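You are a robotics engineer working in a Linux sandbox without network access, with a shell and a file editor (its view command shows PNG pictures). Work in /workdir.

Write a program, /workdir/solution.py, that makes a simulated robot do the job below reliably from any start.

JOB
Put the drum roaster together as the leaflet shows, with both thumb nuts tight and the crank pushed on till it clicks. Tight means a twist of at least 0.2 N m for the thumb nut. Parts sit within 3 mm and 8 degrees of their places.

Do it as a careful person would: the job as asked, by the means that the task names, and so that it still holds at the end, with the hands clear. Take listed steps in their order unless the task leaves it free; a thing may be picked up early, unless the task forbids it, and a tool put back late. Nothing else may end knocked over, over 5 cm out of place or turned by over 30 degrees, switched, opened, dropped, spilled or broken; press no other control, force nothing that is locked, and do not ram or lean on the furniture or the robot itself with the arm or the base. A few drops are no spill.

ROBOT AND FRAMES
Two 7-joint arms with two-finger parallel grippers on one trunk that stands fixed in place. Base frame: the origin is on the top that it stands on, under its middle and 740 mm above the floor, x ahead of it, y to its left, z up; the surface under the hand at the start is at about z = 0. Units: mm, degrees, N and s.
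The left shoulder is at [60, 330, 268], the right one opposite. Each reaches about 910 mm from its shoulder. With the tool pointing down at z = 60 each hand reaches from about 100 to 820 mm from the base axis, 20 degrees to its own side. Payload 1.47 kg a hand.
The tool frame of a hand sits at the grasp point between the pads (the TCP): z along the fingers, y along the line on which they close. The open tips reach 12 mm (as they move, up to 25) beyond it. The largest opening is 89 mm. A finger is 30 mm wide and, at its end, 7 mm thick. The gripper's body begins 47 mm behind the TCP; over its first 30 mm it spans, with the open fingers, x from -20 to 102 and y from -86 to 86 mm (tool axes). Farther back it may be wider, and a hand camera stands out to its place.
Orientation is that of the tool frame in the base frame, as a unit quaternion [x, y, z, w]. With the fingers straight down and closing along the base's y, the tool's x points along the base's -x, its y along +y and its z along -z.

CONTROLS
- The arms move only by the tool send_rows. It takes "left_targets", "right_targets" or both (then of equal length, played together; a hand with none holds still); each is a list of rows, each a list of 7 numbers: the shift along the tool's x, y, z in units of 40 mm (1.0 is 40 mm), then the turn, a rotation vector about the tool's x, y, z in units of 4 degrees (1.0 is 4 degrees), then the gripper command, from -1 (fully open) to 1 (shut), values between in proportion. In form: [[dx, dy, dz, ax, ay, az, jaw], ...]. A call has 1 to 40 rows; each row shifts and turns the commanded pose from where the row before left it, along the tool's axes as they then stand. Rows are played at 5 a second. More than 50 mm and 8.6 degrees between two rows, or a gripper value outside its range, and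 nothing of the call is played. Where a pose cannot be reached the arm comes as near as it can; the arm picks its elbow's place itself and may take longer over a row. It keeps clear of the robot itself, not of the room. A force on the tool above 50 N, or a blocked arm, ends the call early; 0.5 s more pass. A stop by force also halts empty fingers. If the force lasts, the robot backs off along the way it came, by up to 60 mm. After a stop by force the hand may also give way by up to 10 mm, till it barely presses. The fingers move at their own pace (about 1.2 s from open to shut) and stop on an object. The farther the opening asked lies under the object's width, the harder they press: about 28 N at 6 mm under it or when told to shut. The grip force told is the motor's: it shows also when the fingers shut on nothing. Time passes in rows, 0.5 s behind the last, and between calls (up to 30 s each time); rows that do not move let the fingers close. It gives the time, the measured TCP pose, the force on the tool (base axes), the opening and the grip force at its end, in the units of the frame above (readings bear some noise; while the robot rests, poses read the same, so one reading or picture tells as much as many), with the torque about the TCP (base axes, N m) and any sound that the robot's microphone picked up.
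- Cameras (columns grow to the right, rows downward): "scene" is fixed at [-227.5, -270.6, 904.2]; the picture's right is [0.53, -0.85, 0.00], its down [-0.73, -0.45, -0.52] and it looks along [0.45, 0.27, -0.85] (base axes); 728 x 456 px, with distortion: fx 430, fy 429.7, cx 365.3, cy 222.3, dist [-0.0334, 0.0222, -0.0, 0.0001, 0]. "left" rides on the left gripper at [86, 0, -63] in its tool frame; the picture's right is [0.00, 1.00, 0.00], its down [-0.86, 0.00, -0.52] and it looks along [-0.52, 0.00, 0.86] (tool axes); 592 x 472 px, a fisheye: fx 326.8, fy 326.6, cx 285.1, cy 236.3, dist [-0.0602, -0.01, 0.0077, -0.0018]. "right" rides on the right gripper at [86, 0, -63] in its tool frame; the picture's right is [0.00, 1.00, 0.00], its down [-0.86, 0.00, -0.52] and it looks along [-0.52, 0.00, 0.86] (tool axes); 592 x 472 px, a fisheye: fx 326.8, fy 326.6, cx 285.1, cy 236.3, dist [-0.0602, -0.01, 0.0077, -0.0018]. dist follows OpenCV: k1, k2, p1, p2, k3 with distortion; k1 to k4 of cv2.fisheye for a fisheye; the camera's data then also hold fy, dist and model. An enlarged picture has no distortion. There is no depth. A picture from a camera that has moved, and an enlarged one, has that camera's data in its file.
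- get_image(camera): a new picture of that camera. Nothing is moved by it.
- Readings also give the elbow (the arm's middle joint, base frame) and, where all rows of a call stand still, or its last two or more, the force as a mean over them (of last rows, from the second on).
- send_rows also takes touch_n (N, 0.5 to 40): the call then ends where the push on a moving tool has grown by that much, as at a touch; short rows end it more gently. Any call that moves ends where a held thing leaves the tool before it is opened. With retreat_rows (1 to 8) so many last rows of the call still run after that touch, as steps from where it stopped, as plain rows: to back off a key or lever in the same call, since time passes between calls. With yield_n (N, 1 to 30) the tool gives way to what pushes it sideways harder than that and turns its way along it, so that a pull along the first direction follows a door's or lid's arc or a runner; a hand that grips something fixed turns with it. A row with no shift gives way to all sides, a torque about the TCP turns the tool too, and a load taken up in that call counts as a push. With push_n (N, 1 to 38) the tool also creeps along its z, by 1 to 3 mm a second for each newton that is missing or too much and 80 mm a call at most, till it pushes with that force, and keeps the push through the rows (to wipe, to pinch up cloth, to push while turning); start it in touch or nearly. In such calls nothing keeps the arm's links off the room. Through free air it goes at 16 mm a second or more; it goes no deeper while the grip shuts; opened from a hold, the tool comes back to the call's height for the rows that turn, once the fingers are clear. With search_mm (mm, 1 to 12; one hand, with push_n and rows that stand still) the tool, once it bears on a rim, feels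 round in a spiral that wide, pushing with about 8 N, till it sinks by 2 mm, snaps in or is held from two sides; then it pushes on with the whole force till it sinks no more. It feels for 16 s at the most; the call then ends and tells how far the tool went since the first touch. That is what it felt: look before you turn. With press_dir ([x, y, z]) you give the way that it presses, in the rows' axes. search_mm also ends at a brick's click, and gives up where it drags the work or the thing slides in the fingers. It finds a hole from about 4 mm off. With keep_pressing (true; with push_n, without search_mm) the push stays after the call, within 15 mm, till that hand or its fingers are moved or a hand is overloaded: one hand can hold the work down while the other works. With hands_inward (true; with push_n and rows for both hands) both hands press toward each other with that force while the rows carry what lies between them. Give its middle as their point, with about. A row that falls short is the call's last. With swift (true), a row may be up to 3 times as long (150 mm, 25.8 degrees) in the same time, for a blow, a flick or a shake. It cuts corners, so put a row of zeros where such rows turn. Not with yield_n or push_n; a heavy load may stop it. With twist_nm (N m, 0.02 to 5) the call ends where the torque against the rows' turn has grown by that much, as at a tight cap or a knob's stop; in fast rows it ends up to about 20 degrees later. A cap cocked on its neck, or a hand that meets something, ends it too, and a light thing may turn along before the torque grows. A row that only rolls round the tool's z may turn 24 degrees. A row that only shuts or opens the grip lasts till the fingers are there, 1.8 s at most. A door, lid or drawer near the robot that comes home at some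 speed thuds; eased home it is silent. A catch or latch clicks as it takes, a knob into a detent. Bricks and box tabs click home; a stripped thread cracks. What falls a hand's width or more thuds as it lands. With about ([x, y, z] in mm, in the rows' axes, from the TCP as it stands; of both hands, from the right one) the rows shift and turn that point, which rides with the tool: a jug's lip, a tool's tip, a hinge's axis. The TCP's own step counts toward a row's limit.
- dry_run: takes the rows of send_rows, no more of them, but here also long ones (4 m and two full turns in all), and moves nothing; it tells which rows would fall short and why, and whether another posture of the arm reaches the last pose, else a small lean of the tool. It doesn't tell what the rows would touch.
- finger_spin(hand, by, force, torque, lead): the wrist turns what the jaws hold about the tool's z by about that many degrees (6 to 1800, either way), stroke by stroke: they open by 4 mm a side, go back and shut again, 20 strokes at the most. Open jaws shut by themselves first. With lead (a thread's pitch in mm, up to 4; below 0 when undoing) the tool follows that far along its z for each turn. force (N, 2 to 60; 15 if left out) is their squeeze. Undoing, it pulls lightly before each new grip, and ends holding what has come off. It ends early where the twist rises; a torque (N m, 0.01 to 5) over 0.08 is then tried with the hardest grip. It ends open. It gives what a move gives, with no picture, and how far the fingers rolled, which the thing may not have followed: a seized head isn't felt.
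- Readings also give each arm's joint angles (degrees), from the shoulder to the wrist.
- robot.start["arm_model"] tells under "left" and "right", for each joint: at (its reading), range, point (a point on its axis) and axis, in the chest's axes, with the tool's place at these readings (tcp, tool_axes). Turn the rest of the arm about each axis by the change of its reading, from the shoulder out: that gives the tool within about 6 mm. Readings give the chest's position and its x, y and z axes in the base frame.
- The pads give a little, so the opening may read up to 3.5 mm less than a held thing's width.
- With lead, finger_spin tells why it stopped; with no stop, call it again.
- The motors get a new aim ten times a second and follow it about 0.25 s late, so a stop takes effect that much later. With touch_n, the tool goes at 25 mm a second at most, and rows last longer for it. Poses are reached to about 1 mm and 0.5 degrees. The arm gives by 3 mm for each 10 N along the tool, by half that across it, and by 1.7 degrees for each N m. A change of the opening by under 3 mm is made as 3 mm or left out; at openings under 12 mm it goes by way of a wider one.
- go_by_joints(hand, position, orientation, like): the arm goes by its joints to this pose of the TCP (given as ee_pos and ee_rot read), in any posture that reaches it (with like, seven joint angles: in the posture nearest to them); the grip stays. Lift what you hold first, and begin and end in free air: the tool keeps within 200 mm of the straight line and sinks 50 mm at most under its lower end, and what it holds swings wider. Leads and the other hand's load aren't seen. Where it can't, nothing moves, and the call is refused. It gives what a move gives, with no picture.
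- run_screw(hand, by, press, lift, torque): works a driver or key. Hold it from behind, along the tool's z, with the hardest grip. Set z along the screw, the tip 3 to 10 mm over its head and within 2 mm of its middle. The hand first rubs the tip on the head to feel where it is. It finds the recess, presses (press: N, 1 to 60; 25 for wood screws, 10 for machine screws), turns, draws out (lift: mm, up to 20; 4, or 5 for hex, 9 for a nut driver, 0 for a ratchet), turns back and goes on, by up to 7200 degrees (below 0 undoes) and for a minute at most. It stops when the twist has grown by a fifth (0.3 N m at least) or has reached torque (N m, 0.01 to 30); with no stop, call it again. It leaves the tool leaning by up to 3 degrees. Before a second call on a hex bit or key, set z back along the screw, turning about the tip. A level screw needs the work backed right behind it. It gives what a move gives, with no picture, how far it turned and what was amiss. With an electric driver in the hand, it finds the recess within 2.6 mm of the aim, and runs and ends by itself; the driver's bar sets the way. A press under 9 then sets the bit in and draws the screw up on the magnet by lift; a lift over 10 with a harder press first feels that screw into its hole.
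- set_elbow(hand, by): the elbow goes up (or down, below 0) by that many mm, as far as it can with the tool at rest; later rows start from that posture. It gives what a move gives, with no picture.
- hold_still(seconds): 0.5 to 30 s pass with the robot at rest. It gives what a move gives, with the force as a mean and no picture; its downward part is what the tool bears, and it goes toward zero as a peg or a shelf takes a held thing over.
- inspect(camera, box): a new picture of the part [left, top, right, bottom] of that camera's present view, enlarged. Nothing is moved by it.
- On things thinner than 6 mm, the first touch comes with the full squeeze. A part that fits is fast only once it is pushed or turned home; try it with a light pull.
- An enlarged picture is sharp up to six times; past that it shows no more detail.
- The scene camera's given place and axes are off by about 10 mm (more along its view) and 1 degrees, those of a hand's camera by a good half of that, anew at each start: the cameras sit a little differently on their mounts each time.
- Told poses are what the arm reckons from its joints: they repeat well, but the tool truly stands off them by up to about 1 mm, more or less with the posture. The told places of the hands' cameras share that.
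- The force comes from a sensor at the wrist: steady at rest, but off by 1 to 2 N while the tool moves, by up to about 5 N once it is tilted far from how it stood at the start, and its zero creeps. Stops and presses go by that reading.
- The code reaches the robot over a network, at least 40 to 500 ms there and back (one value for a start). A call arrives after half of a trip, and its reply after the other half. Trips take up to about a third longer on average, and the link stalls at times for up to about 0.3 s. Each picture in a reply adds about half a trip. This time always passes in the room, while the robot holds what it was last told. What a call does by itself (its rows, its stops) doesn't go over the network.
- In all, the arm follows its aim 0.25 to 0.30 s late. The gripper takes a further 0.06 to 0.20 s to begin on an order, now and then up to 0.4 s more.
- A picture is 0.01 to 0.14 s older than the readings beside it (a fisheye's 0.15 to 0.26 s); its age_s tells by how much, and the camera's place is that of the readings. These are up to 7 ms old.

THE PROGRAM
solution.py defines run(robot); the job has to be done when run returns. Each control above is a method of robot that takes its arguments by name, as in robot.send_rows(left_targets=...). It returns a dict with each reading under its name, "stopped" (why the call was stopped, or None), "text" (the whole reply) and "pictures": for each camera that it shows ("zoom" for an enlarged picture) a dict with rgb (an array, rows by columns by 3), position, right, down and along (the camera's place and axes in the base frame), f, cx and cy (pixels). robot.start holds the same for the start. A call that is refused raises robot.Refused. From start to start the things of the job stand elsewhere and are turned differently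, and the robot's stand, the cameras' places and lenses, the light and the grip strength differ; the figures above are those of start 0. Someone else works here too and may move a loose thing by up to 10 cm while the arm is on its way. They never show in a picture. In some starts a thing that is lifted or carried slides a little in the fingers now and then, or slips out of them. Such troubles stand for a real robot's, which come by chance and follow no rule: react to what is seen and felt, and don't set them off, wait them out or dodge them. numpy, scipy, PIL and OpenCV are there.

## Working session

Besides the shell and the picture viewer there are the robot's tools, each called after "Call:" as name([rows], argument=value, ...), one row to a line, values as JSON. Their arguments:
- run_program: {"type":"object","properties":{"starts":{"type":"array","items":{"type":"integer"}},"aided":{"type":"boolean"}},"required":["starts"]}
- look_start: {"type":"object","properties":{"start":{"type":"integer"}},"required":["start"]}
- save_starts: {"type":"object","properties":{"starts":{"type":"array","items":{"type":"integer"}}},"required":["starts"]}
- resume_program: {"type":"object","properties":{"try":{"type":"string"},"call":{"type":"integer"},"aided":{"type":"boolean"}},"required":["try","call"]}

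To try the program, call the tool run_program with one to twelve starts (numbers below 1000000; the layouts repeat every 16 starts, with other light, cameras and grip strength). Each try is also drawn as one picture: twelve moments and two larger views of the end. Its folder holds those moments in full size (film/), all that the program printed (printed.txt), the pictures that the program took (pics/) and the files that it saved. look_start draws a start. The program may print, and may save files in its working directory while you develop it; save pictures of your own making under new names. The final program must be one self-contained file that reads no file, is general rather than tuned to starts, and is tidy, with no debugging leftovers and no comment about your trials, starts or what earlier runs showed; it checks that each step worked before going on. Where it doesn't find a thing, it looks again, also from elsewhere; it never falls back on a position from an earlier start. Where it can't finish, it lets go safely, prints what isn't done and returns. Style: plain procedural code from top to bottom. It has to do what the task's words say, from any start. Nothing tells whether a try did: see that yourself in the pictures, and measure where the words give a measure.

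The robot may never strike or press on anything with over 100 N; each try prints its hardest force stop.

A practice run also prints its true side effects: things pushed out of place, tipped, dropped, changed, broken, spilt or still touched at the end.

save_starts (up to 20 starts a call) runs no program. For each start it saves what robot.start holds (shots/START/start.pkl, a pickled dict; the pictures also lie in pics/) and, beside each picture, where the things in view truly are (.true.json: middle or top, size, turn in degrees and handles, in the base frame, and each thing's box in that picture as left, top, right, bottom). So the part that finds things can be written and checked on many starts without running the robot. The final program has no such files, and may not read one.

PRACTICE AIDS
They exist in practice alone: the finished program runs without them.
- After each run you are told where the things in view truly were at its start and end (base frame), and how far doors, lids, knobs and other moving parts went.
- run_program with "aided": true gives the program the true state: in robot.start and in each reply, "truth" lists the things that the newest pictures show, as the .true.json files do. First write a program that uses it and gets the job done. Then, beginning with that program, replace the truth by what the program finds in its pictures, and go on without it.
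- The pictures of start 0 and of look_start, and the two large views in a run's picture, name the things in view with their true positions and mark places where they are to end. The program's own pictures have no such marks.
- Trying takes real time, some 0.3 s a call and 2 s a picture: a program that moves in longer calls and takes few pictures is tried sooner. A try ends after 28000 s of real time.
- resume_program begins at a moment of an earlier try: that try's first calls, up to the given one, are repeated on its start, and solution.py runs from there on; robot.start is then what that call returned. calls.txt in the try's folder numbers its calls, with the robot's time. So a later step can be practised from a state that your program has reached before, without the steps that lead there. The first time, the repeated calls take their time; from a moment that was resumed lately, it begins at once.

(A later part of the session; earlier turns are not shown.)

```bash
cd /workdir && cat src/a_base.py src/b_vision.py
```

```text
"""Assemble the drum roaster.

The hand cameras are calibrated on the roaster's stand and the bench is surveyed. Then each part is
located closely, picked up, measured in the hand, lined up with its seat, lowered by touch and checked.
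Lengths are in mm, angles in degrees, and poses are 4 x 4 matrices in the base frame.
"""
import functools
import itertools

import cv2
import numpy as np
from scipy.ndimage import distance_transform_edt, map_coordinates
from scipy.optimize import least_squares
from scipy.spatial.distance import cdist
from scipy.spatial.transform import Rotation

HANDS = ("right", "left")
AXES = np.eye(3)
state = {}


class Trouble(Exception):
    """A step did not work out."""


def attempt(action, *arguments):
    """Carry out an action and tell whether it worked."""
    try:
        action(*arguments)
    except (Trouble, state["robot"].Refused) as trouble:
        print(f"Trouble: {trouble}.")
        return False
    return True


# ---------------------------------------------------------------- poses

def frame(at=(0, 0, 0), rx=0.0, ry=0.0, rz=0.0):
    """A pose at a point, turned about x, then y, then z."""
    pose = np.eye(4)
    pose[:3, 3] = at
    for axis, angle in zip(AXES, (rx, ry, rz)):
        if angle:
            pose[:3, :3] = cv2.Rodrigues(axis * np.radians(angle))[0] @ pose[:3, :3]
    return pose


def twist(vector):
    """A pose from a shift and a rotation vector."""
    pose = frame(vector[:3])
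    pose[:3, :3] = cv2.Rodrigues(np.radians(np.asarray(vector[3:], float)))[0]
    return pose


def untwist(pose):
    return np.r_[pose[:3, 3], Rotation.from_matrix(pose[:3, :3]).as_rotvec(degrees=True)]


def inverse(pose):
    return np.linalg.inv(pose)


def transform(pose, points):
    return np.asarray(points, float) @ pose[:3, :3].T + pose[:3, 3]


def shifted(pose, by):
    return frame(by) @ pose


def raised(pose, by):
    return shifted(pose, (0, 0, by))


def heading(pose):
    return np.degrees(np.arctan2(pose[1, 0], pose[0, 0]))


def gap(a, b):
    """Distance and angle between two poses."""
    difference = untwist(inverse(a) @ b)
    return np.linalg.norm(difference[:3]), np.linalg.norm(difference[3:])


def angle_between(a, b):
    return np.degrees(np.arccos(np.clip(a @ b, -1, 1)))


def span(limit, step):
    count = int(limit / step + 1e-6)
    return np.arange(-count, count + 1) * float(step)


# ---------------------------------------------------------------- shapes
# A shape holds points on its sharp edges with their directions, points on the axes of its round
# faces (for their outlines) and convex solids, each given by its bounding planes.

def shape(*pieces):
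    return {key: np.concatenate([np.zeros((0, width))] + [piece[key] for piece in pieces if key in piece])
            for key, width in (("edges", 6), ("rounds", 9))} | {
        "solids": [solid for piece in pieces for solid in piece.get("solids", [])]}


def line(a, b, spacing):
    a, b = np.array(a, float), np.array(b, float)
    length = np.linalg.norm(b - a)
    count = max(1, int(length / spacing))
    share = (np.arange(count)[:, None] + 0.5) / count
    return {"edges": np.c_[a + share * (b - a), np.tile((b - a) / length, (count, 1))]}


def rectangle(x0, x1, y0, y1, z, spacing):
    corners = [(x0, y0, z), (x1, y0, z), (x1, y1, z), (x0, y1, z)]
    return shape(*[line(corners[i - 1], corners[i], spacing) for i in range(4)])


def circle(centre, radius, spacing, axis=2):
    u, v = AXES[(axis + 1) % 3], AXES[(axis + 2) % 3]
    a = np.linspace(0, 2 * np.pi, max(8, int(2 * np.pi * radius / spacing)), endpoint=False)[:, None]
    return {"edges": np.c_[centre + radius * (np.cos(a) * u + np.sin(a) * v), np.cos(a) * v - np.sin(a) * u]}


def block(x0, x1, y0, y1, z0, z1):
    low, high = np.minimum([x0, y0, z0], [x1, y1, z1]), np.maximum([x0, y0, z0], [x1, y1, z1])
    return {"solids": [np.r_[np.c_[AXES, -high], np.c_[-AXES, low]]]}


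def box(x0, x1, y0, y1, z0, z1, spacing):
    uprights = [line((x, y, z0), (x, y, z1), spacing) for x in (x0, x1) for y in (y0, y1)]
    return shape(rectangle(x0, x1, y0, y1, z0, spacing), rectangle(x0, x1, y0, y1, z1, spacing),
                 block(x0, x1, y0, y1, z0, z1), *uprights)


def turned(origin, profile, spacing, axis=2, smooth=()):
    """A body of revolution from (height, radius) pairs; the pairs listed in smooth show no edge."""
    origin, along = np.array(origin, float), AXES[axis]
    a = np.arange(20)[:, None] * np.pi / 10
    around = np.cos(a) * AXES[(axis + 1) % 3] + np.sin(a) * AXES[(axis + 2) % 3]
    pieces = [circle(origin + t * along, r, spacing, axis) for i, (t, r) in enumerate(profile) if i not in smooth]
    for (t0, r0), (t1, r1) in zip(profile, profile[1:]):
        if t1 == t0:
            continue
        slope, count = (r1 - r0) / (t1 - t0), int((t1 - t0) / spacing)
        normals = around - slope * along
        sides = np.c_[normals, -normals @ (origin + t0 * along) - 0.988 * r0] / np.hypot(1, slope)
        ends = [np.r_[along, -origin[axis] - t1], np.r_[-along, origin[axis] + t0]]
        rounds = [np.r_[origin + (t0 + s * (t1 - t0)) * along, along, r0 + s * (r1 - r0), slope, side]
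                  for s in (np.arange(count) + 0.5) / max(count, 1) for side in (-1, 1) if abs(slope) < 0.5]
        pieces.append({"solids": [np.r_[sides, ends]], "rounds": np.reshape(rounds, (-1, 9))})
    return shape(*pieces)


def solids_at(form, pose):
    back = inverse(pose)
    return [solid @ back for solid in form["solids"]]


def solids_of(thing):
    return solids_at(SHAPES[thing["kind"]], thing["pose"])


def points_of(thing):
    return transform(thing["pose"], SHAPES[thing["kind"]]["edges"][:, :3])


def middle_of(thing):
    points = points_of(thing)
    return (points.min(0) + points.max(0)) / 2


def upward(thing):
    """The axis of a thing that points up."""
    up = thing["pose"][2, :3]
    return np.where(np.arange(3) == abs(up).argmax(), np.sign(up), 0)


def per_solid(solids, points):
    """The distance (a safe lower bound) of each point from each solid."""
    planes = np.concatenate(solids)
    starts = np.cumsum([0] + [len(solid) for solid in solids[:-1]])
    return np.maximum.reduceat(planes[:, :3] @ points.T + planes[:, 3:], starts)


def distances(solids, points):
    return per_solid(solids, points).min(0) if solids else np.full(len(points), 1e3)


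def hidden(solids, points, eye):
    """Which points the solids hide from the eye."""
    covered = np.zeros(len(points), bool)
    for planes in solids:
        a = points @ planes[:, :3].T + planes[:, 3] + 0.15
        b = planes[:, :3] @ eye + planes[:, 3] + 0.15
        t = a / np.where(a == b, 1e-9, a - b)
        enter = np.where((a > 0) & (b <= 0), t, 0).max(1)
        leave = np.where((a <= 0) & (b > 0), t, 1).min(1)
        covered |= (enter < leave) & ~((a > 0) & (b > 0)).any(1)
    return covered


# ---------------------------------------------------------------- the roaster
# The stand's x runs along the drum toward the crank, its y toward the back, its z up from its plate.

PLATE, POST_TOP, STUD_TOP, POST_X, PIN_Y, DRUM_REST = 6.0, 118.5, 146.6, 85.0, 18.0, 52.0


def rail(x0, x1, y0, y1, top):
    return shape(box(x0, x1, y0, y1, 0, top - 1.5, 7), rectangle(x0 + 1.5, x1 - 1.5, y0 + 1.5, y1 - 1.5, top, 7))


def stand_shape():
    pieces = [rectangle(-108.5, 108.5, -58.5, 70.3, 0, 7), block(-108.5, 108.5, -58.5, 70.3, -PLATE, 0),
              rectangle(-35, 35, -56, -39.9, 0.2, 3), rail(-30, 30, 30, 36, 6.7), rail(-30, 30, -36, -30, 6.7)]
    for side in (-1, 1):
        x = side * POST_X
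        pieces += [circle((side * 100.9, y, 0.6), 2.65, 1.5) for y in (-50, 61.9)]
        pieces += [rail(side * 39 - 11, side * 39 + 11, y, y + 7, 15.7) for y in (46, 57)]
        pieces += [rail(side * 59 - 3, side * 59 + 3, -20, 20, 6.7),
                   box(x - 6.8, x + 6.8, -27.8, 27.8, 0, 114, 7),
                   box(x - 6.8, x + 6.8, -27.8, -5.5, 114, POST_TOP, 2.5),
                   box(x - 6.8, x + 6.8, 5.5, 27.8, 114, POST_TOP, 2.5),
                   turned((x, -PIN_Y, 0), [(POST_TOP, 3), (126.1, 3), (128.6, 1.8)], 1.2, smooth=[1]),
                   turned((x, PIN_Y, 0), [(POST_TOP, 3), (133, 3), (145.1, 3), (STUD_TOP, 2)], 1.2, smooth=[2])]
    return shape(*pieces)


def cap_shape():
    half = [(26.75, 13.85), (26.75, 0.15), (5.6, 0.15), (5.6, 5.5)]
    corners = half + [(-y, z) for y, z in half[::-1]]
    pieces = [line((-7.8, *corner), (7.8, *corner), 2) for corner in corners]
    pieces += [line((x, *corners[i - 1]), (x, *corners[i]), 2) for x in (-7.8, 7.8) for i in range(8)]
    pieces += [circle((0, y, z), 3.8, 1.2) for y in (-PIN_Y, PIN_Y) for z in (0, 14)]
    return shape(*pieces, block(-7.8, 7.8, -26.75, 26.75, 5.5, 13.85),
                 *[block(-7.8, 7.8, side * 5.6, side * 26.75, 0.15, 13.85) for side in (-1, 1)])


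SPLINE = turned((0, 0, 0), [(101.2, 4), (114.5, 4), (117, 2.8)], 1.5, axis=0, smooth=[0, 1])
HUB = shape(turned((0, 0, 0), [(0, 11), (18, 11), (21, 10)], 2, axis=0, smooth=[1]), circle((0, 0, 0), 4, 2, axis=0))
SHAPES = {
    "stand": stand_shape(),
    "pan": shape(box(-54.7, 54.7, -28.7, 28.7, 0, 17.6, 2.5) | block(-54.7, 54.7, -28.7, 28.7, 0, 3),
                 *[block(s * 52.4, s * 54.7, -28.7, 28.7, 0, 17.6) for s in (-1, 1)],
                 *[block(-52.4, 52.4, s * 26.6, s * 28.7, 0, 17.6) for s in (-1, 1)],
                 rectangle(-52.6, 52.6, -26.6, 26.6, 17.6, 2.5), circle((0, 0, 9), 22.9, 2), circle((0, 0, 9), 25.5, 2)),
    "burner": shape(turned((0, 0, 0), [(0, 21), (29.2, 21), (32.2, 18), (32.2, 12), (39.5, 12), (40.8, 10.85)], 2.5),
                    circle((0, 0, 41), 7.9, 2.5)),
    "ring": shape(turned((0, 0, 0), [(0, 17.4), (18, 17.4)], 2), circle((0, 0, 18), 14.45, 2), circle((0, 0, 0), 12.55, 2)),
    "screen": shape(rectangle(-61.6, 61.6, 10.4, 13, 94.7, 2), box(-61.6, 61.6, 10.4, 13, 0, 94.7, 9),
                    *[rectangle(s * 59.3, s * 61.6, -12.6, 10.4, 94.7, 2) for s in (-1, 1)],
                    *[box(s * 59.3, s * 61.6, -12.6, 10.4, 0, 94.7, 9) for s in (-1, 1)]),
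    "drum": shape(turned((0, 0, 0), [(-50, 43), (-48, 45), (48, 45), (50, 43)], 5, axis=0),
                  *[circle((x, 0, 0), 45, 5, axis=0) for x in (-40, 40)],
                  turned((0, 0, 0), [(-99.4, 5), (-76.5, 5), (-76.5, 11), (-50, 11)], 2, axis=0),
                  turned((0, 0, 0), [(50, 11), (76.5, 11), (76.5, 5), (101.2, 5)], 2, axis=0), SPLINE),
    "spline": SPLINE,
    "cap": cap_shape(),
    "nut": shape(turned((0, 0, 0), [(0, 7), (4, 7), (4, 12), (14, 12)], 1.5, smooth=[1]),
                 circle((0, 0, 14), 3.35, 1), circle((0, 0, 0), 4.1, 1)),
    "hub": HUB,
    "crank": shape(HUB, box(1.45, 6.05, 9, 61.55, -5.9, 5.9, 2.5),
                   turned((0, 54, 0), [(7, 7), (14, 10), (45, 11), (56, 9), (59, 5)], 2.5, axis=0, smooth=[1, 2, 4])),
    "drum rest": box(-40, 40, -32, 32, 0, 12, 10),
    "leaflet": shape({"solids": [np.r_[block(-215, 215, 0, 195, 0, 268)["solids"][0], [[0, -0.892, 0.452, 0]]]]}),
}


# ---------------------------------------------------------------- the hand

def tip_depth(opening):
    """How far the fingertips reach beyond the TCP."""
    return np.interp(opening, [0, 16, 30, 45, 60, 70, 89], [24.8, 25.3, 24.9, 23.5, 21.2, 18.9, 12.3])


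def finger_boxes(opening):
    tip, inner = tip_depth(opening), opening / 2
    return [(x0, x1, side * y0, side * y1, z0, z1) for side in (-1, 1) for x0, x1, y0, y1, z0, z1 in (
        (-15.3, 15.3, inner, inner + 7, tip - 42, tip),
        (-8.5, 8.5, inner + 7, inner + 13, tip - 42, tip - 10),
        (-14, 14, inner + 2, inner + 19, -47, tip - 39),
        (-9, 9, inner + 19, inner + 35, -65, tip - 47),
        (-9, 9, inner + 35, 53 + 0.39 * opening, -68 - 0.2 * opening, tip - 57))]


BODY_BOXES = [(-21, 29, -52, 52, -80, -45), (-38, 38, -52, 52, -185, -80), (-56, -38, -20, 20, -116, -79),
              (38, 78, -7, 7, -125, -82), (75, 110, -16, 16, -95, -47)]


TRUNK = shape(turned((0, 0, 0), [(0, 48), (45, 48), (45, 38), (90, 38), (90, 22), (650, 22), (650, 40), (900, 40)], 50),
              block(-125, 80, -27, 27, 85, 112),
              *[turned((60, y, 0), [(0, 65), (12, 65)], 50) for y in (-330, 330)],
              *[block(-60, 20, y - 35, y + 35, 0, 60) for y in (-330, 330)])


@functools.cache
def hand_shape(opening):
    """The hand's solids, and points all over its surface, in the tool frame."""
    boxes, skin = finger_boxes(opening) + BODY_BOXES, []
    for x0, x1, y0, y1, z0, z1 in boxes:
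        spacing = 10 if z1 > -40 else 20
        ticks = [np.linspace(a, b, 2 + int(abs(b - a) / spacing)) for a, b in ((x0, x1), (y0, y1), (z0, z1))]
        grid = np.stack(np.meshgrid(*ticks, indexing="ij"), -1)
        outer = np.ones(grid.shape[:3], bool)
        outer[1:-1, 1:-1, 1:-1] = False
        skin.append(grid[outer])
    return shape(*[block(*limits) for limits in boxes]) | {"skin": np.concatenate(skin)}


def finger_solids(tool, opening):
    """The fingers, a little enlarged, as things that block the view."""
    boxes = [block(x0 - 1.5, x1 + 1.5, min(y0, y1) - 1.5, max(y0, y1) + 1.5, z0, z1 + 1.5)
             for x0, x1, y0, y1, z0, z1 in finger_boxes(opening)]
    return solids_at(shape(*boxes, block(*BODY_BOXES[0])), tool)


# ---------------------------------------------------------------- cameras

def make_view(picture, hand):
    """A picture with the told pose of its camera and the state of the hand."""
    told = frame(picture["position"])
    told[:3, :3] = Rotation.from_matrix(np.array([picture["right"], picture["down"], picture["along"]]).T).as_matrix()
    return dict(picture, hand=hand, told=told, tool=tool_pose(hand), opening=opening_of(hand))


def camera_pose(view):
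    return view["told"] @ state["mount"][view["hand"]]


def project(view, points):
    camera = camera_pose(view)
    local = (points - camera[:3, 3]) @ camera[:3, :3]
    if view.get("model") != "fisheye":
        return local[..., :2] / np.maximum(local[..., 2:], 1e-3) * view["f"] + [view["cx"], view["cy"]]
    radius = np.linalg.norm(local[..., :2], axis=-1) + 1e-9
    angle = np.minimum(np.arctan2(radius, local[..., 2]), 1.4)
    bent = angle * np.polyval([*view["dist"][::-1], 1], angle ** 2)
    return local[..., :2] * (bent / radius)[..., None] * [view["f"], view["fy"]] + [view["cx"], view["cy"]]


def in_picture(view, pixels):
    height, width = view["rgb"].shape[:2]
    inside = ((pixels > 4) & (pixels < [width - 5, height - 5])).all(-1)
    if view.get("model") == "fisheye":
        inside &= np.linalg.norm(pixels - [view["cx"], view["cy"]], axis=-1) < 0.92 * view["f"]
    return inside


def sample(image, pixels):
    pixels = np.clip(pixels, -10, 2000).astype(np.float32)
    return cv2.remap(image, pixels[..., 0], pixels[..., 1], cv2.INTER_LINEAR, borderMode=cv2.BORDER_REPLICATE)


def unobstructed(view):
    """Per pixel, whether the camera sees past its own hand."""
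    if "free" not in view:
        view["free"] = np.ones(view["rgb"].shape[:2], np.uint8)
        for limits in finger_boxes(view["opening"]) + BODY_BOXES[:1]:
            points = transform(view["tool"], box(*limits, 8)["edges"][:, :3])
            cv2.fillConvexPoly(view["free"], cv2.convexHull(project(view, points).astype(np.int32)), 0)
        view["free"] = cv2.erode(view["free"], np.ones((21, 21)))
    return view["free"]


def wide_view(hand):
    return make_view(state["robot"].get_image(camera=hand)["pictures"][hand], hand)


def close_view(hand, points, margin=10):
    """An enlarged picture of the given points, with a margin in mm."""
    lens = state["lens"][hand]
    now = dict(lens, told=tool_pose(hand) @ inverse(lens["tool"]) @ lens["told"])
    pixels = project(now, np.asarray(points, float))
    pad = margin * lens["f"] / np.linalg.norm(np.mean(points, 0) - now["told"][:3, 3])
    limit = np.array(lens["rgb"].shape[1::-1]) - 1
    low = np.clip(pixels.min(0) - pad, 0, limit - 60)
    high = np.clip(pixels.max(0) + pad, low + 60, limit)
    reply = state["robot"].inspect(camera=hand, box=[int(v) for v in (*low, *high)])
    return make_view(reply["pictures"]["zoom"], hand)


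# ---------------------------------------------------------------- fitting shapes to pictures

def tones(view):
    if "tones" not in view:
        view["tones"] = cv2.GaussianBlur(np.sqrt(view["rgb"].astype(np.float32) + 8) * 20, (0, 0), 0.8)
    return view["tones"]


def outline(form, pose, view, blockers=()):
    """The points of a shape's edges that a view shows, their edge normals in it, and its pixels per mm."""
    eye = camera_pose(view)[:3, 3]
    local_eye = transform(inverse(pose), eye)
    centre, axis, (radius, slope, side) = form["rounds"][:, :3], form["rounds"][:, 3:6], form["rounds"][:, 6:].T
    height = ((local_eye - centre) * axis).sum(1)
    toward = local_eye - centre - height[:, None] * axis
    reach = np.linalg.norm(toward, axis=1) + 1e-9
    cosine = np.clip((radius + slope * height) / reach, -1, 1)
    outward = (cosine[:, None] * toward + (side * np.sqrt(1 - cosine ** 2))[:, None] * np.cross(axis, toward))
    outward /= reach[:, None]
    points = np.r_[form["edges"][:, :3], centre + radius[:, None] * outward]
    tangents = np.r_[form["edges"][:, 3:], axis + slope[:, None] * outward]
    world = transform(pose, points)
    pixels = project(view, world)
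    along = project(view, transform(pose, points + 0.1 * tangents)) - pixels
    length = np.linalg.norm(along, axis=1)
    scale = view["f"] / np.linalg.norm(world - eye, axis=1)
    keep = np.flatnonzero(in_picture(view, pixels) & (length > 0.02 * scale))
    keep = keep[~hidden(form["solids"], points[keep], local_eye)]
    keep = keep[~hidden(finger_solids(view["tool"], view["opening"]) + list(blockers), world[keep], eye)]
    return points[keep], (along[keep] / length[keep, None]) @ [[0, 1], [-1, 0]], scale[keep]


def edges_across(view, pixels, normals, reach):
    """Offsets (pixels) and strengths (0 to 1) of the picture's edges along each normal."""
    steps = np.arange(-reach - 3, reach + 4, dtype=float)
    paths = pixels[:, None] + steps[None, :, None] * normals[:, None]
    sideways = (normals @ [[0, 1], [-1, 0]])[:, None]
    profile = sum(sample(tones(view), paths + k * sideways) for k in (-2, 0, 2)) / 3
    slope = np.linalg.norm(profile[:, 2:] - profile[:, :-2], axis=2) / 2
    before, peak, after = slope[:, :-2], slope[:, 1:-1], slope[:, 2:]
    is_edge = (peak >= before) & (peak > after) & (peak > 2) & (peak > 0.15 * peak.max(1, keepdims=True))
    offsets = steps[2:-2] + 0.5 * (before - after) / np.minimum(before - 2 * peak + after, -1e-6)
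    return np.where(is_edge, offsets, 1e3), np.where(is_edge, np.minimum(peak / 12, 1), 0)


def fit(kind, pose, views, freedom, reaches=(3, 1.5, 0.8, 0.5), blockers=(), pivot=None):
    """Refine a pose so that the shape's edges meet those in the views.

    freedom holds the expected errors along and about the axes of the pivot (the pose itself if left out).
    Returns the pose and the share of the edge points that found an edge.
    """
    pivot = pose if pivot is None else pivot
    relative, prior, change = inverse(pivot) @ pose, np.asarray(freedom, float) ** -2, np.zeros(6)
    for reach in reaches:
        slopes, offsets, strengths, pixel_sizes = [], [], [], []
        poses = [pivot @ twist(change + nudge) @ relative for nudge in np.r_[np.zeros((1, 6)), 0.01 * np.eye(6)]]
        for view in views:
            points, normals, scale = outline(SHAPES[kind], poses[0], view, blockers)
            if len(points) < 5:
                continue
            pixels = np.array([project(view, transform(p, points)) for p in poses])
            slopes.append(((pixels[1:] - pixels[0]) * normals).sum(2).T / 0.01 / scale[:, None])
            offset, strength = edges_across(view, pixels[0], normals, int(max(2, reach * scale.mean())) + 1)
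            offsets.append(offset / scale[:, None])
            strengths.append(strength)
            pixel_sizes.append(1 / scale)
        if sum(len(s) for s in slopes) < 15:
            return pose, 0.0
        width = max(o.shape[1] for o in offsets)
        offsets, strengths = [np.concatenate([np.pad(a, ((0, 0), (0, width - a.shape[1]))) for a in arrays])
                              for arrays in (offsets, strengths)]
        slopes, pixel_sizes = np.concatenate(slopes), np.concatenate(pixel_sizes)
        rows, move = np.arange(len(slopes)), np.zeros(6)
        for tolerance in np.geomspace(reach, reach / 3, 7):
            spread = np.hypot(tolerance, 0.6 * pixel_sizes)
            weights = strengths * np.exp(-0.5 * ((offsets - (slopes @ move)[:, None]) / spread[:, None]) ** 2)
            best = weights.argmax(1)
            weight = weights[rows, best]
            weighted = slopes.T * (0.2 * weight / spread ** 2)
            move = np.linalg.solve(weighted @ slopes + np.diag(prior), weighted @ offsets[rows, best] - prior * change)
        change += move
    return pivot @ twist(change) @ relative, float(weight.mean())


def edge_field(view, blur):
    """Per pixel, how clearly an edge runs there and which way (as the doubled angle)."""
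    smooth = cv2.GaussianBlur(tones(view), (0, 0), max(0.5, blur / 3))
    gx, gy = (cv2.Sobel(smooth, cv2.CV_32F, dx, 1 - dx) / 8 for dx in (1, 0))
    xx, yy, xy = (np.einsum("ijk,ijk->ij", a, b) for a, b in ((gx, gx), (gy, gy), (gx, gy)))
    return cv2.GaussianBlur(np.dstack([xx - yy, 2 * xy]) / (xx + yy + 16)[..., None], (0, 0), max(blur, 0.7))


def match(kind, pose, views, shifts, turns, blockers=(), pivot=None):
    """The best of a grid of shifts along the pivot's axes and turns about its z."""
    pivot = pose if pivot is None else pivot
    grid = np.array(list(itertools.product(*shifts)), float) @ pivot[:3, :3].T
    step = max(ticks[1] - ticks[0] for ticks in shifts[:2] if len(ticks) > 1)
    fields = [edge_field(view, 0.4 * step * view["f"] / gap(camera_pose(view), pose)[0]) for view in views]
    best = (-np.inf, pose)
    for turn in turns:
        turned_pose = pivot @ frame(rz=turn) @ inverse(pivot) @ pose
        total = np.zeros(len(grid))
        for view, edges in zip(views, fields):
            points, normals, _ = outline(SHAPES[kind], turned_pose, view, blockers)
            if len(points) < 5:
                continue
            few = np.linspace(0, len(points) - 1, min(len(points), 250)).astype(int)
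            pixels = project(view, transform(turned_pose, points[few]) + grid[:, None])
            field = sample(edges, pixels) * in_picture(view, pixels)[..., None]
            nx, ny = normals[few].T
            total += (field * np.c_[nx * nx - ny * ny, 2 * nx * ny]).sum(2).mean(1) * len(points)
        if total.max() > best[0]:
            best = (total.max(), shifted(turned_pose, grid[total.argmax()]))
    return best[1]
```

```bash
cd /workdir && cat src/c_detect.py src/e_survey.py
```

```text
# ---------------------------------------------------------------- finding things on the bench
# Pictures are projected onto level planes. A thing's top face shows true to shape on the plane at its
# own height, where a template of its edges and of its contrast with the bench's colour picks it out.

COLOURS = {"stand": "brass", "leaflet": "any", "drum": "any", "screen": "steel", "pan": "steel", "burner": "brass",
           "crank": "red", "cap": "brass", "nut": "steel", "ring": "black"}
PATCHES = {"stand": block(-35, 35, -56, -40, 0, 1), "leaflet": block(-210, 210, 0, 16, 0, 1)}


def has_heading(thing):
    return thing["kind"] not in ("burner", "ring", "nut") or abs(thing["pose"][2, 2]) < 0.7


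def grounded(kind, pose):
    """The pose raised or lowered till the shape touches the bench."""
    heights = points_of({"kind": kind, "pose": pose})[:, 2]
    return raised(pose, -heights.min()) if len(heights) else pose


def rest(kind, level, least, step, tilt=0, spin=0, hole=0, lift=0):
    """A way to lie: the level that shows it, the least score of its template, and the turns to try."""
    lying = {"kind": kind, "pose": raised(grounded(kind, frame(ry=-tilt) @ frame(rz=spin)), lift)}
    period = 180 if kind in ("pan", "cap", "drum") and tilt != 90 else 360
    turns = np.arange(0, period, step) if has_heading(lying) else [0]
    return lying | {"level": level, "least": least, "turns": turns, "tilt": tilt, "spin": spin, "hole": hole}


STAND = rest("stand", PLATE, 0, 3, lift=PLATE) | {"turns": span(30, 3) - 90}
LEAFLET = rest("leaflet", 0, 0.6, 1) | {"turns": span(35, 1) - 90}
RESTS = {  # first the way in which each part is laid out, then those in which it may land when it falls
    "drum": [rest("drum", DRUM_REST, 0.45, 5, lift=DRUM_REST - 45), rest("drum", 45, 0.45, 5)],
    "screen": [rest("screen", 95, 0.95, 3), rest("screen", 3, 0.6, 3, 90, 90), rest("screen", 25, 0.6, 3, 90, -90)],
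    "pan": [rest("pan", 18, 1.0, 4), rest("pan", 18, 1.0, 4, 180), rest("pan", 109, 0.6, 4, 90),
            rest("pan", 57, 0.6, 4, 90, 90)],
    "burner": [rest("burner", 30, 0.65, 6, hole=11), rest("burner", 21, 0.3, 6, 90), rest("burner", 41, 0.65, 6, 180)],
    "crank": [rest("crank", 11, 0.33, 6), rest("crank", 11, 0.33, 6, 180), rest("crank", 7, 0.33, 6, 90)],
    "cap": [rest("cap", 14, 0.85, 6), rest("cap", 14, 0.7, 6, 180), rest("cap", 16, 0.7, 6, 90),
            rest("cap", 54, 0.7, 6, 90, 90)],
    "nut": [rest("nut", 14, 0.95, 10, hole=3), rest("nut", 10, 0.8, 10, 180, hole=3), rest("nut", 14, 0.2, 10, 90)],
    "ring": [rest("ring", 18, 0.65, 10, hole=13.5), rest("ring", 18, 0.65, 10, 180, hole=12), rest("ring", 17, 0.25, 10, 90)],
}


def ramp(value, start, end):
    return np.clip((value - start) / (end - start), 0, 1).astype(np.float32)


def colour_map(view, colour):
    """Per pixel, how far it has a colour (0 to 1). Colours are judged against that of the bare bench."""
    if "colours" not in view:
        rgb = cv2.GaussianBlur(view["rgb"].astype(np.float32), (0, 0), 0.6) + 8
        ratio, lit = np.log(rgb[..., 0] / rgb[..., 1]), rgb[..., 1] > 35
        bench = np.median(rgb[lit & (ratio < np.percentile(ratio[lit], 8) + 0.12)], 0)
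        red, green, blue = np.log(rgb / bench).transpose(2, 0, 1)
        warm, yellow = red - green, green - blue
        covered = ramp(warm, 0.14, 0.34)
        maps = {"any": covered, "bare": 1 - covered, "black": ramp(green, -0.3, -0.7), "red": ramp(warm, 0.55, 0.8),
                "steel": covered * ramp(green, -0.5, -0.2) * ramp(yellow, 0.4, 0.2) * ramp(warm, 1.0, 0.8),
                "brass": covered * np.maximum(ramp(yellow, 0.2, 0.5), 0.7 * ramp(rgb[..., 0], 235, 255))}
        view["colours"] = {name: np.uint8(255 * share) for name, share in maps.items()}
    return view["colours"][colour] / np.float32(255)


def level_grid(area, level, cell):
    xs, ys = np.meshgrid(np.arange(area[0], area[1], cell), np.arange(area[2], area[3], cell), indexing="ij")
    return np.stack([xs, ys, np.full(xs.shape, level)], -1).astype(np.float32)


def top_view(views, area, level, colour):
    """Edge directions (as doubled angles) and a colour on a level plane, in cells of 2 mm; and which were seen."""
    grid = level_grid(area, level, 2)
    total, weights = np.zeros(grid.shape, np.float32), np.full(grid.shape[:2], 1e-9, np.float32)
    for view in views:
        pixels = project(view, grid).astype(np.float32)
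        eye = camera_pose(view)[:3, 3]
        rays = np.linalg.norm(grid - eye, axis=2)
        seen = in_picture(view, pixels) & (sample(unobstructed(view), pixels) > 0.5) & (rays < 2.2 * (eye[2] - level))
        fine = sample(tones(view), cv2.resize(pixels, None, fx=2, fy=2))
        gx, gy = (cv2.Sobel(fine, cv2.CV_32F, 1 - d, d) / 8 for d in (1, 0))
        xx, yy, xy = (np.einsum("ijk,ijk->ij", a, b) for a, b in ((gx, gx), (gy, gy), (gx, gy)))
        field = cv2.resize(np.dstack([xx - yy, 2 * xy]) / (xx + yy + 40)[..., None], grid.shape[1::-1],
                           interpolation=cv2.INTER_AREA)
        weight = seen * (eye[2] - level) ** 2 / rays ** 4 * 1e5
        total += np.dstack([field, sample(colour_map(view, colour), pixels)]) * weight[..., None]
        weights += weight
    return total / weights[..., None], weights > 1e-6


def templates(lying):
    """For each turn of a resting thing, weights for the edge directions and the colour on its level."""
    kind, pose = lying["kind"], lying["pose"]
    points, tangents = points_of(lying), SHAPES[kind]["edges"][:, 3:] @ pose[:3, :3].T
    half = int(np.linalg.norm(points[:, :2], axis=1).max(initial=212 * (kind == "leaflet")) / 2) + 7
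    used = (abs(points[:, 2] - lying["level"] - 2.2) < 4.55) & (abs(tangents[:, 2]) < 0.1)
    fine, coarse = (level_grid((-2 * half, 2 * half + 1) * 2, -1, cell) for cell in (1, 2))
    solids = solids_at(PATCHES.get(kind, SHAPES[kind]), pose)
    covered = np.array([hidden(solids, row, 1e6 * AXES[2]) for row in fine])
    covered &= np.linalg.norm(fine[..., :2], axis=2) >= lying["hole"]
    depth = np.where(covered, distance_transform_edt(covered) - 0.5, 0.5 - distance_transform_edt(~covered))
    for turn in lying["turns"]:
        spin = frame(rz=turn)
        local = transform(inverse(spin), coarse)
        inside = sample(depth, local[..., 1::-1] + 2 * half)
        core, halo = np.clip(inside + 0.5, 0, 1), (inside < -2) & (inside > -10)
        if kind == "leaflet":
            halo &= local[..., 1] < 12
        pattern = np.zeros((*inside.shape, 3), np.float32)
        pattern[..., 2] = core / core.sum() - halo / halo.sum()
        cells = np.rint(transform(spin, points[used])[:, :2] / 2).astype(int) + half
        tx, ty = transform(spin, tangents[used])[:, :2].T
        np.add.at(pattern, tuple(cells.T), np.c_[ty * ty - tx * tx, -2 * tx * ty, 0 * tx] / max(len(cells), 1))
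        yield pattern


def candidates(lying, views, area, count):
    """The poses in an area where a thing may rest in the given way, best first, with their scores."""
    patterns = list(templates(lying))
    half = len(patterns[0]) // 2
    field, known = top_view(views, np.add(area, np.array([-2, 2, -2, 2]) * half), lying["level"], COLOURS[lying["kind"]])
    best, best_turn = -1.0, 0.0
    for turn, pattern in zip(lying["turns"], patterns):
        score = cv2.matchTemplate(field, pattern, cv2.TM_CCORR)
        best, best_turn = np.maximum(best, score), np.where(score > best, turn, best_turn)
    best[~known[half:-half, half:-half]] = -1
    found = []
    for _ in range(count):
        i, j = np.unravel_index(best.argmax(), best.shape)
        found.append((frame((area[0] + 2 * i, area[2] + 2 * j, 0), rz=best_turn[i, j]) @ lying["pose"], float(best[i, j])))
        cv2.circle(best, (int(j), int(i)), max(10, half // 2), -1, -1)
    return found


def clearest(views, point, blockers, count):
    """The views that show a place best: from near and from above."""
    def merit(view):
        eye, pixel = camera_pose(view)[:3, 3], project(view, point[None, None])
        seen = in_picture(view, pixel).all() and sample(unobstructed(view), pixel).all()
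        return seen * (eye[2] - point[2]) / np.sum((eye - point) ** 2) * (1 - 0.9 * hidden(blockers, point[None], eye)[0])
    return sorted(views, key=merit, reverse=True)[:count]


def on_bench(thing, views, slack, blockers):
    """Refine the pose of a resting thing, within slack mm. Returns it with its support."""
    kind, pose, turning = thing["kind"], thing["pose"], has_heading(thing)
    shifts = span(slack, 1.5), span(slack, 1.5), [0]
    pose = match(kind, pose, views, shifts, span(1.5 * slack * turning, 3), blockers, frame(middle_of(thing)))
    lean = 3 if kind == "crank" else 0.2
    return fit(kind, pose, views, (3, 3, 0.5, lean, lean, 3 if turning else 0.01), blockers=blockers,
               pivot=frame(middle_of(thing)))


def overlaps(thing, others):
    middle = middle_of(thing)
    inner = np.maximum(middle + (points_of(thing) - middle) * (0.8, 0.8, 0.5), (-np.inf, -np.inf, PLATE + 1))
    return (distances([solid for o in others for solid in solids_of(o)], inner) < 0).mean() > 0.15


def floor_at(point, solids):
    """The height of the bench at a point, or of something low that lies there."""
    levels = np.arange(0.5, 14)
    inside = distances(solids, np.array([(*point[:2], level) for level in levels])) < 0
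    return 0.0 if inside[-1] else levels[inside].max(initial=-0.5) + 0.5


def identify(rests, views, area, least_support):
    """The things in an area that rest in one of the given ways, likeliest first, apart from the known ones."""
    blockers = [solid for thing in state["things"] for solid in solids_of(thing)]
    found, things = [], []
    for lying in rests:
        for pose, score in candidates(lying, views, area, 6):
            thing = {"kind": lying["kind"], "pose": pose}
            thing["pose"] = raised(pose, floor_at(middle_of(thing), blockers) * (thing["kind"] != "drum"))
            if score < lying["least"] or overlaps(thing, state["things"]):
                continue
            best = clearest(views, np.r_[middle_of(thing)[:2], lying["level"]], blockers, 4)
            pose, support = on_bench(thing, best, 6, blockers)
            print("   ", thing["kind"], lying["tilt"], untwist(pose).round(1), round(score, 2), round(support, 2))
            if support > least_support:
                found.append((support * (1 + score), thing | {"pose": right_way_round(thing["kind"], pose, best)}))
    for _, thing in sorted(found, key=lambda item: -item[0]):
        if not overlaps(thing, things) and all(np.linalg.norm(middle_of(thing) - middle_of(o)) > 20 for o in things):
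            things.append(thing)
    return things


def right_way_round(kind, pose, views):
    """The drum's ends differ only in the spline. A fallen screen's ends look alike, so it is taken to have just tipped."""
    if kind == "drum":
        return max(pose, pose @ frame(rz=180), key=lambda p: fit("spline", p, views, [0.3] * 6, (1.5, 0.8))[1])
    if kind == "screen" and abs(pose[2, 2]) < 0.7:
        return min(pose, pose @ frame((0, 0, 94.7), ry=180), key=lambda p: gap(p, state["last seen"]["pose"])[1])
    return pose


def recognise(kind, point, views):
    """How a part lies near a point, from close views. Returns its pose, and how many edges speak for it beyond chance."""
    blockers = [solid for thing in state["things"] for solid in solids_of(thing) if distances([solid], point[None]) < 200]
    found, shifts = [], (span(18, 2), span(18, 2), [0])
    for lying in RESTS[kind]:
        place = (point - middle_of(lying)) * (1, 1, 0) + (0, 0, floor_at(point, blockers) * (kind != "drum"))
        for turns in np.array_split(lying["turns"], 1 + lying["turns"][-1] // 45):
            thing = {"kind": kind, "pose": shifted(lying["pose"], place)}
            thing["pose"] = match(kind, thing["pose"], views, shifts, turns, blockers, frame(middle_of(thing)))
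            level = thing["pose"], _ = on_bench(thing, views, 4, blockers)
            leaning = fit(kind, thing["pose"], views, (3, 3, 4, 8, 8, 4), (5, 3, 3, 1.5, 0.8, 0.5), blockers,
                          frame(middle_of(thing)))
            for (pose, support), by_chance in ((level, 0.3), (leaning, 0.36)):
                if grounded(kind, pose)[2, 3] < pose[2, 3] + 2:
                    count = sum(len(outline(SHAPES[kind], pose, view, blockers)[0]) for view in views)
                    found.append((pose, (support - by_chance) * count))
                    if support > 0.3: print("  recognise", kind, lying["tilt"], round(support, 2), round(found[-1][1]))
    pose, evidence = max(found, key=lambda item: item[1], default=(frame(point), 0))
    return right_way_round(kind, pose, views), evidence
# ---------------------------------------------------------------- getting to know the bench

def find_stand():
    """The stand's rough pose, from the first pictures or else from new ones."""
    for hand in (None, *HANDS):
        if hand and look_at(hand, (340, side_of(hand) * 80, 0), 450, (180, 120, 240), (15, 0)):
            state["views"].append(wide_view(hand))
        found = []
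        for view in state["views"]:
            for pose, _ in candidates(STAND, [view], (150, 560, -400, 400), 3):
                pose = match("stand", pose, [view], (span(4, 2), span(4, 2), span(12, 4)), span(2, 2))
                found.append(fit("stand", pose, [view], (4, 4, 6, 1, 1, 2), reaches=(4, 2, 1.2)))
        pose, support = max(found, key=lambda item: item[1])
        print("stand", [round(s, 2) for _, s in found])
        if support > 0.4:
            return frame((*pose[:2, 3], PLATE), rz=heading(pose))
    raise Trouble("the stand is nowhere to be seen")


def find_room(views):
    """Note the leaflet, and put walls where the bare bench ends behind and to the right of the stand."""
    stand = state["stand"]["pose"]
    state["things"] = [thing for thing in state["things"] if thing["kind"] != "leaflet"]
    x, y = stand[:2, 3]
    pose, score = candidates(LEAFLET, views, (x + 60, x + 320, y - 250, y + 250), 1)[0]
    if score > LEAFLET["least"]:
        state["things"].append({"kind": "leaflet", "pose": pose})
    local = level_grid((0, 900, -300, 700), -PLATE, 5)
    bare = np.zeros(local.shape[:2], np.float32)
    for view in views:
        pixels = project(view, transform(stand, local))
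        bare = np.maximum(bare, sample(colour_map(view, "bare") * unobstructed(view), pixels) * in_picture(view, pixels))
    bare = cv2.morphologyEx(np.uint8(bare > 0.7), cv2.MORPH_OPEN, np.ones((7, 7))) > 0
    right, back = local[bare.sum(1) > 12, 0, 0].max(initial=300), local[0, bare.sum(0) > 12, 1].max(initial=200)
    state["walls"] = [np.array([plane]) @ inverse(stand) for plane in ((-1, 0, 0, right - 10), (0, -1, 0, back - 10))]
    print("walls", right, back, "leaflet", pose[:2, 3], heading(pose), score)


def calibrate(hand):
    """Find how a hand's camera truly sits, by looking at the stand from all sides."""
    stand, sightings = state["stand"], []
    bearing = bearing_of(hand, stand["pose"][:3, 3])
    for yaw, lean in ((50, 30), (60, -5), (140, 10), (215, 28), (300, 10), (260, 0), (100, 20)):
        yaws = bearing + side_of(hand) * yaw + np.array([0, 20, -20])
        if len(sightings) == 5 or not look_at(hand, raised(stand["pose"], 55)[:3, 3], 320, yaws, (lean, 20)):
            continue
        state["views"].append(wide_view(hand))
        view = close_view(hand, points_of(stand), 20)
        pose = match("stand", stand["pose"], [view], (span(20, 2.5), span(20, 2.5), span(15, 5)), span(2, 2))
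        pose, support = fit("stand", pose, [view], (4, 4, 6, 1, 1, 2), reaches=(5, 3, 1.5, 0.8, 0.6))
        print(hand, "cal", yaw, untwist(pose).round(2), round(support, 2))
        if support > 0.4:
            sightings.append((view, inverse(camera_pose(view)) @ pose))
    if len(sightings) < 3:
        raise Trouble(f"the {hand} camera could not be calibrated")

    def errors(values):
        back = inverse(frame(values[6:9], rz=values[9]) @ frame((0, 0, 50)))
        misfits = [untwist(back @ view["told"] @ twist(values[:6]) @ seen @ frame((0, 0, 50))) for view, seen in sightings]
        return np.r_[(misfits / np.array([0.2, 0.2, 0.3, 0.07, 0.07, 0.05])).ravel(),
                     values[:6] / (6, 6, 10, 0.7, 0.7, 0.7), (values[8] - PLATE) / 0.7]

    result = least_squares(errors, np.r_[np.zeros(6), stand["pose"][:3, 3], heading(stand["pose"])], loss="soft_l1")
    print(hand, "mount", result.x.round(2), "worst", abs(result.fun).max().round(1))
    state["mount"][hand] = twist(result.x[:6])
    stand["pose"] = stand[hand] = frame(result.x[6:9], rz=result.x[9])


def sweep(hand):
    """Wide views of a hand's half of the bench, back to the robot's feet."""
    for x, y, yaw in ((150, 90, 180), (130, 200, 135), (230, 400, 180)):
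        side = side_of(hand)
        if look_at(hand, (x, side * y, 0), 400, -side * yaw + np.array([0, 30, -30, 60, -60]), (15, 0, 30)):
            state["views"].append(wide_view(hand))


def kit_area():
    x, y = state["stand"]["pose"][:2, 3]
    return -60, x + 260, y - 540, y + 500


def take_stock(views):
    """Note the parts as they are laid out."""
    for kind, rests in RESTS.items():
        state["things"] += identify(rests[:1], views, kit_area(), 0.3)[:1 + (kind in ("cap", "nut"))]
        state["things"] += [{"kind": "drum rest", "pose": raised(drum["pose"], -DRUM_REST)}
                            for drum in loose("drum") if kind == "drum"]


def loose(kind):
    return [thing for thing in state["things"] if thing["kind"] == kind and not thing.get("seated")]


def forget(thing):
    state["things"] = [known for known in state["things"] if known is not thing]
    state["last seen"] = thing


def map_clutter(views):
    """Narrow down where unknown things may be: a place is free as far down as bare bench was seen through it."""
    grid, heights = level_grid(ROOM, 0, 10), state["heights"]
    for view in views:
        bare = colour_map(view, "bare") * unobstructed(view)
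        for level in range(0, heights.max(), 10):
            pixels = project(view, grid + (0, 0, level + 10))
            free = in_picture(view, pixels) & (sample(bare, pixels) > 0.7)
            heights[free] = np.minimum(heights[free], level)
    shoulders = [state["arms"][hand]["shoulder"][:2] for hand in HANDS]
    heights[(grid[..., 0] < 70) | (np.linalg.norm(grid[..., None, :2] - shoulders, axis=3).min(2) < 150)] = 0
    for thing in state["things"]:
        away = distances(solids_of(thing), grid.reshape(-1, 3) + (0, 0, thing["pose"][2, 3]))
        heights[away.reshape(heights.shape) < 30] = 0
    state["clutter"] = np.uint8(10 * distance_transform_edt(np.arange(0, 450, 10) >= heights[..., None]).clip(0, 25))


def views_of(point, distance, points=None):
    """Pictures of a place from two sides: wide ones, or enlarged ones of the given points."""
    views = []
    for hand in sorted(HANDS, key=lambda h: abs(np.linalg.norm((point - state["arms"][h]["shoulder"])[:2]) - 380)):
        if len(views) < 2 and attempt(park, other(hand)):
            set_opening(hand, 89)
            for yaw in (120, 240):
                yaws = bearing_of(hand, point) + yaw + np.array([0, 30, -30, 55, -55])
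                if any(look_at(hand, point, distance + more, yaws, (20, 0, 35)) for more in (0, 90)):
                    views.append(wide_view(hand) if points is None else close_view(hand, points, 20))
    return views


def examine(kind, point):
    """Look closely whether a part lies at a point, and note how. Tells whether it does."""
    size = np.ptp(SHAPES[kind]["edges"][:, :3], axis=0).max() / 2
    views = views_of(point, 240, point + size * np.r_[AXES, -AXES])
    pose, evidence = recognise(kind, point, views)
    print("examine", kind, point.round(), upward({"pose": pose}), round(angle_between(pose[:3, :3] @ upward({"pose": pose}), AXES[2])), round(evidence))
    if evidence > 25:
        state["things"].append({"kind": kind, "pose": pose})
    return evidence > 25


def search_for(kind):
    """Look for a missing part: first where it was last seen, then all over the bench."""
    last, examined = middle_of(state["last seen"]) * (1, 1, 0), []
    spots = level_grid(np.add(kit_area(), (190, 0, 130, 0)), 0, 260).reshape(-1, 3)
    for spot in [last] + sorted(spots, key=lambda spot: np.linalg.norm(spot - last)):
        views = views_of(spot, 360)
        area = np.repeat(spot[:2].round(), 2) + (-250, 250, -250, 250)
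        map_clutter(views)
        for point in map(middle_of, identify(RESTS[kind], views, area, 0.22)[:3]):
            if all(np.linalg.norm(point - before) > 20 for before in examined):
                examined.append(point)
                if examine(kind, point):
                    map_clutter([])
                    return
    raise Trouble(f"the {kind} is nowhere to be seen")


def begin(robot):
    note(robot.start)
    state.update(robot=robot, things=[], walls=[], tried=[], plan=None, jaw=dict.fromkeys(HANDS, -1.0),
                 clutter=np.full((1, 1, 1), 250), heights=np.full(level_grid(ROOM, 0, 10).shape[:2], 270),
                 mount=dict.fromkeys(HANDS, frame()), arms={hand: arm_model(robot.start, hand) for hand in HANDS},
                 lens={hand: make_view(robot.start["pictures"][hand], hand) for hand in HANDS})
    state["views"] = list(state["lens"].values())
    state["stand"] = state["last seen"] = {"kind": "stand", "pose": find_stand()}
    state["things"].append(state["stand"])
    find_room(state["views"])
    for hand in HANDS:
        park(other(hand))
        calibrate(hand)
        sweep(hand)
    find_room(state["views"])
    take_stock(state["views"])
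    map_clutter(state["views"])
```

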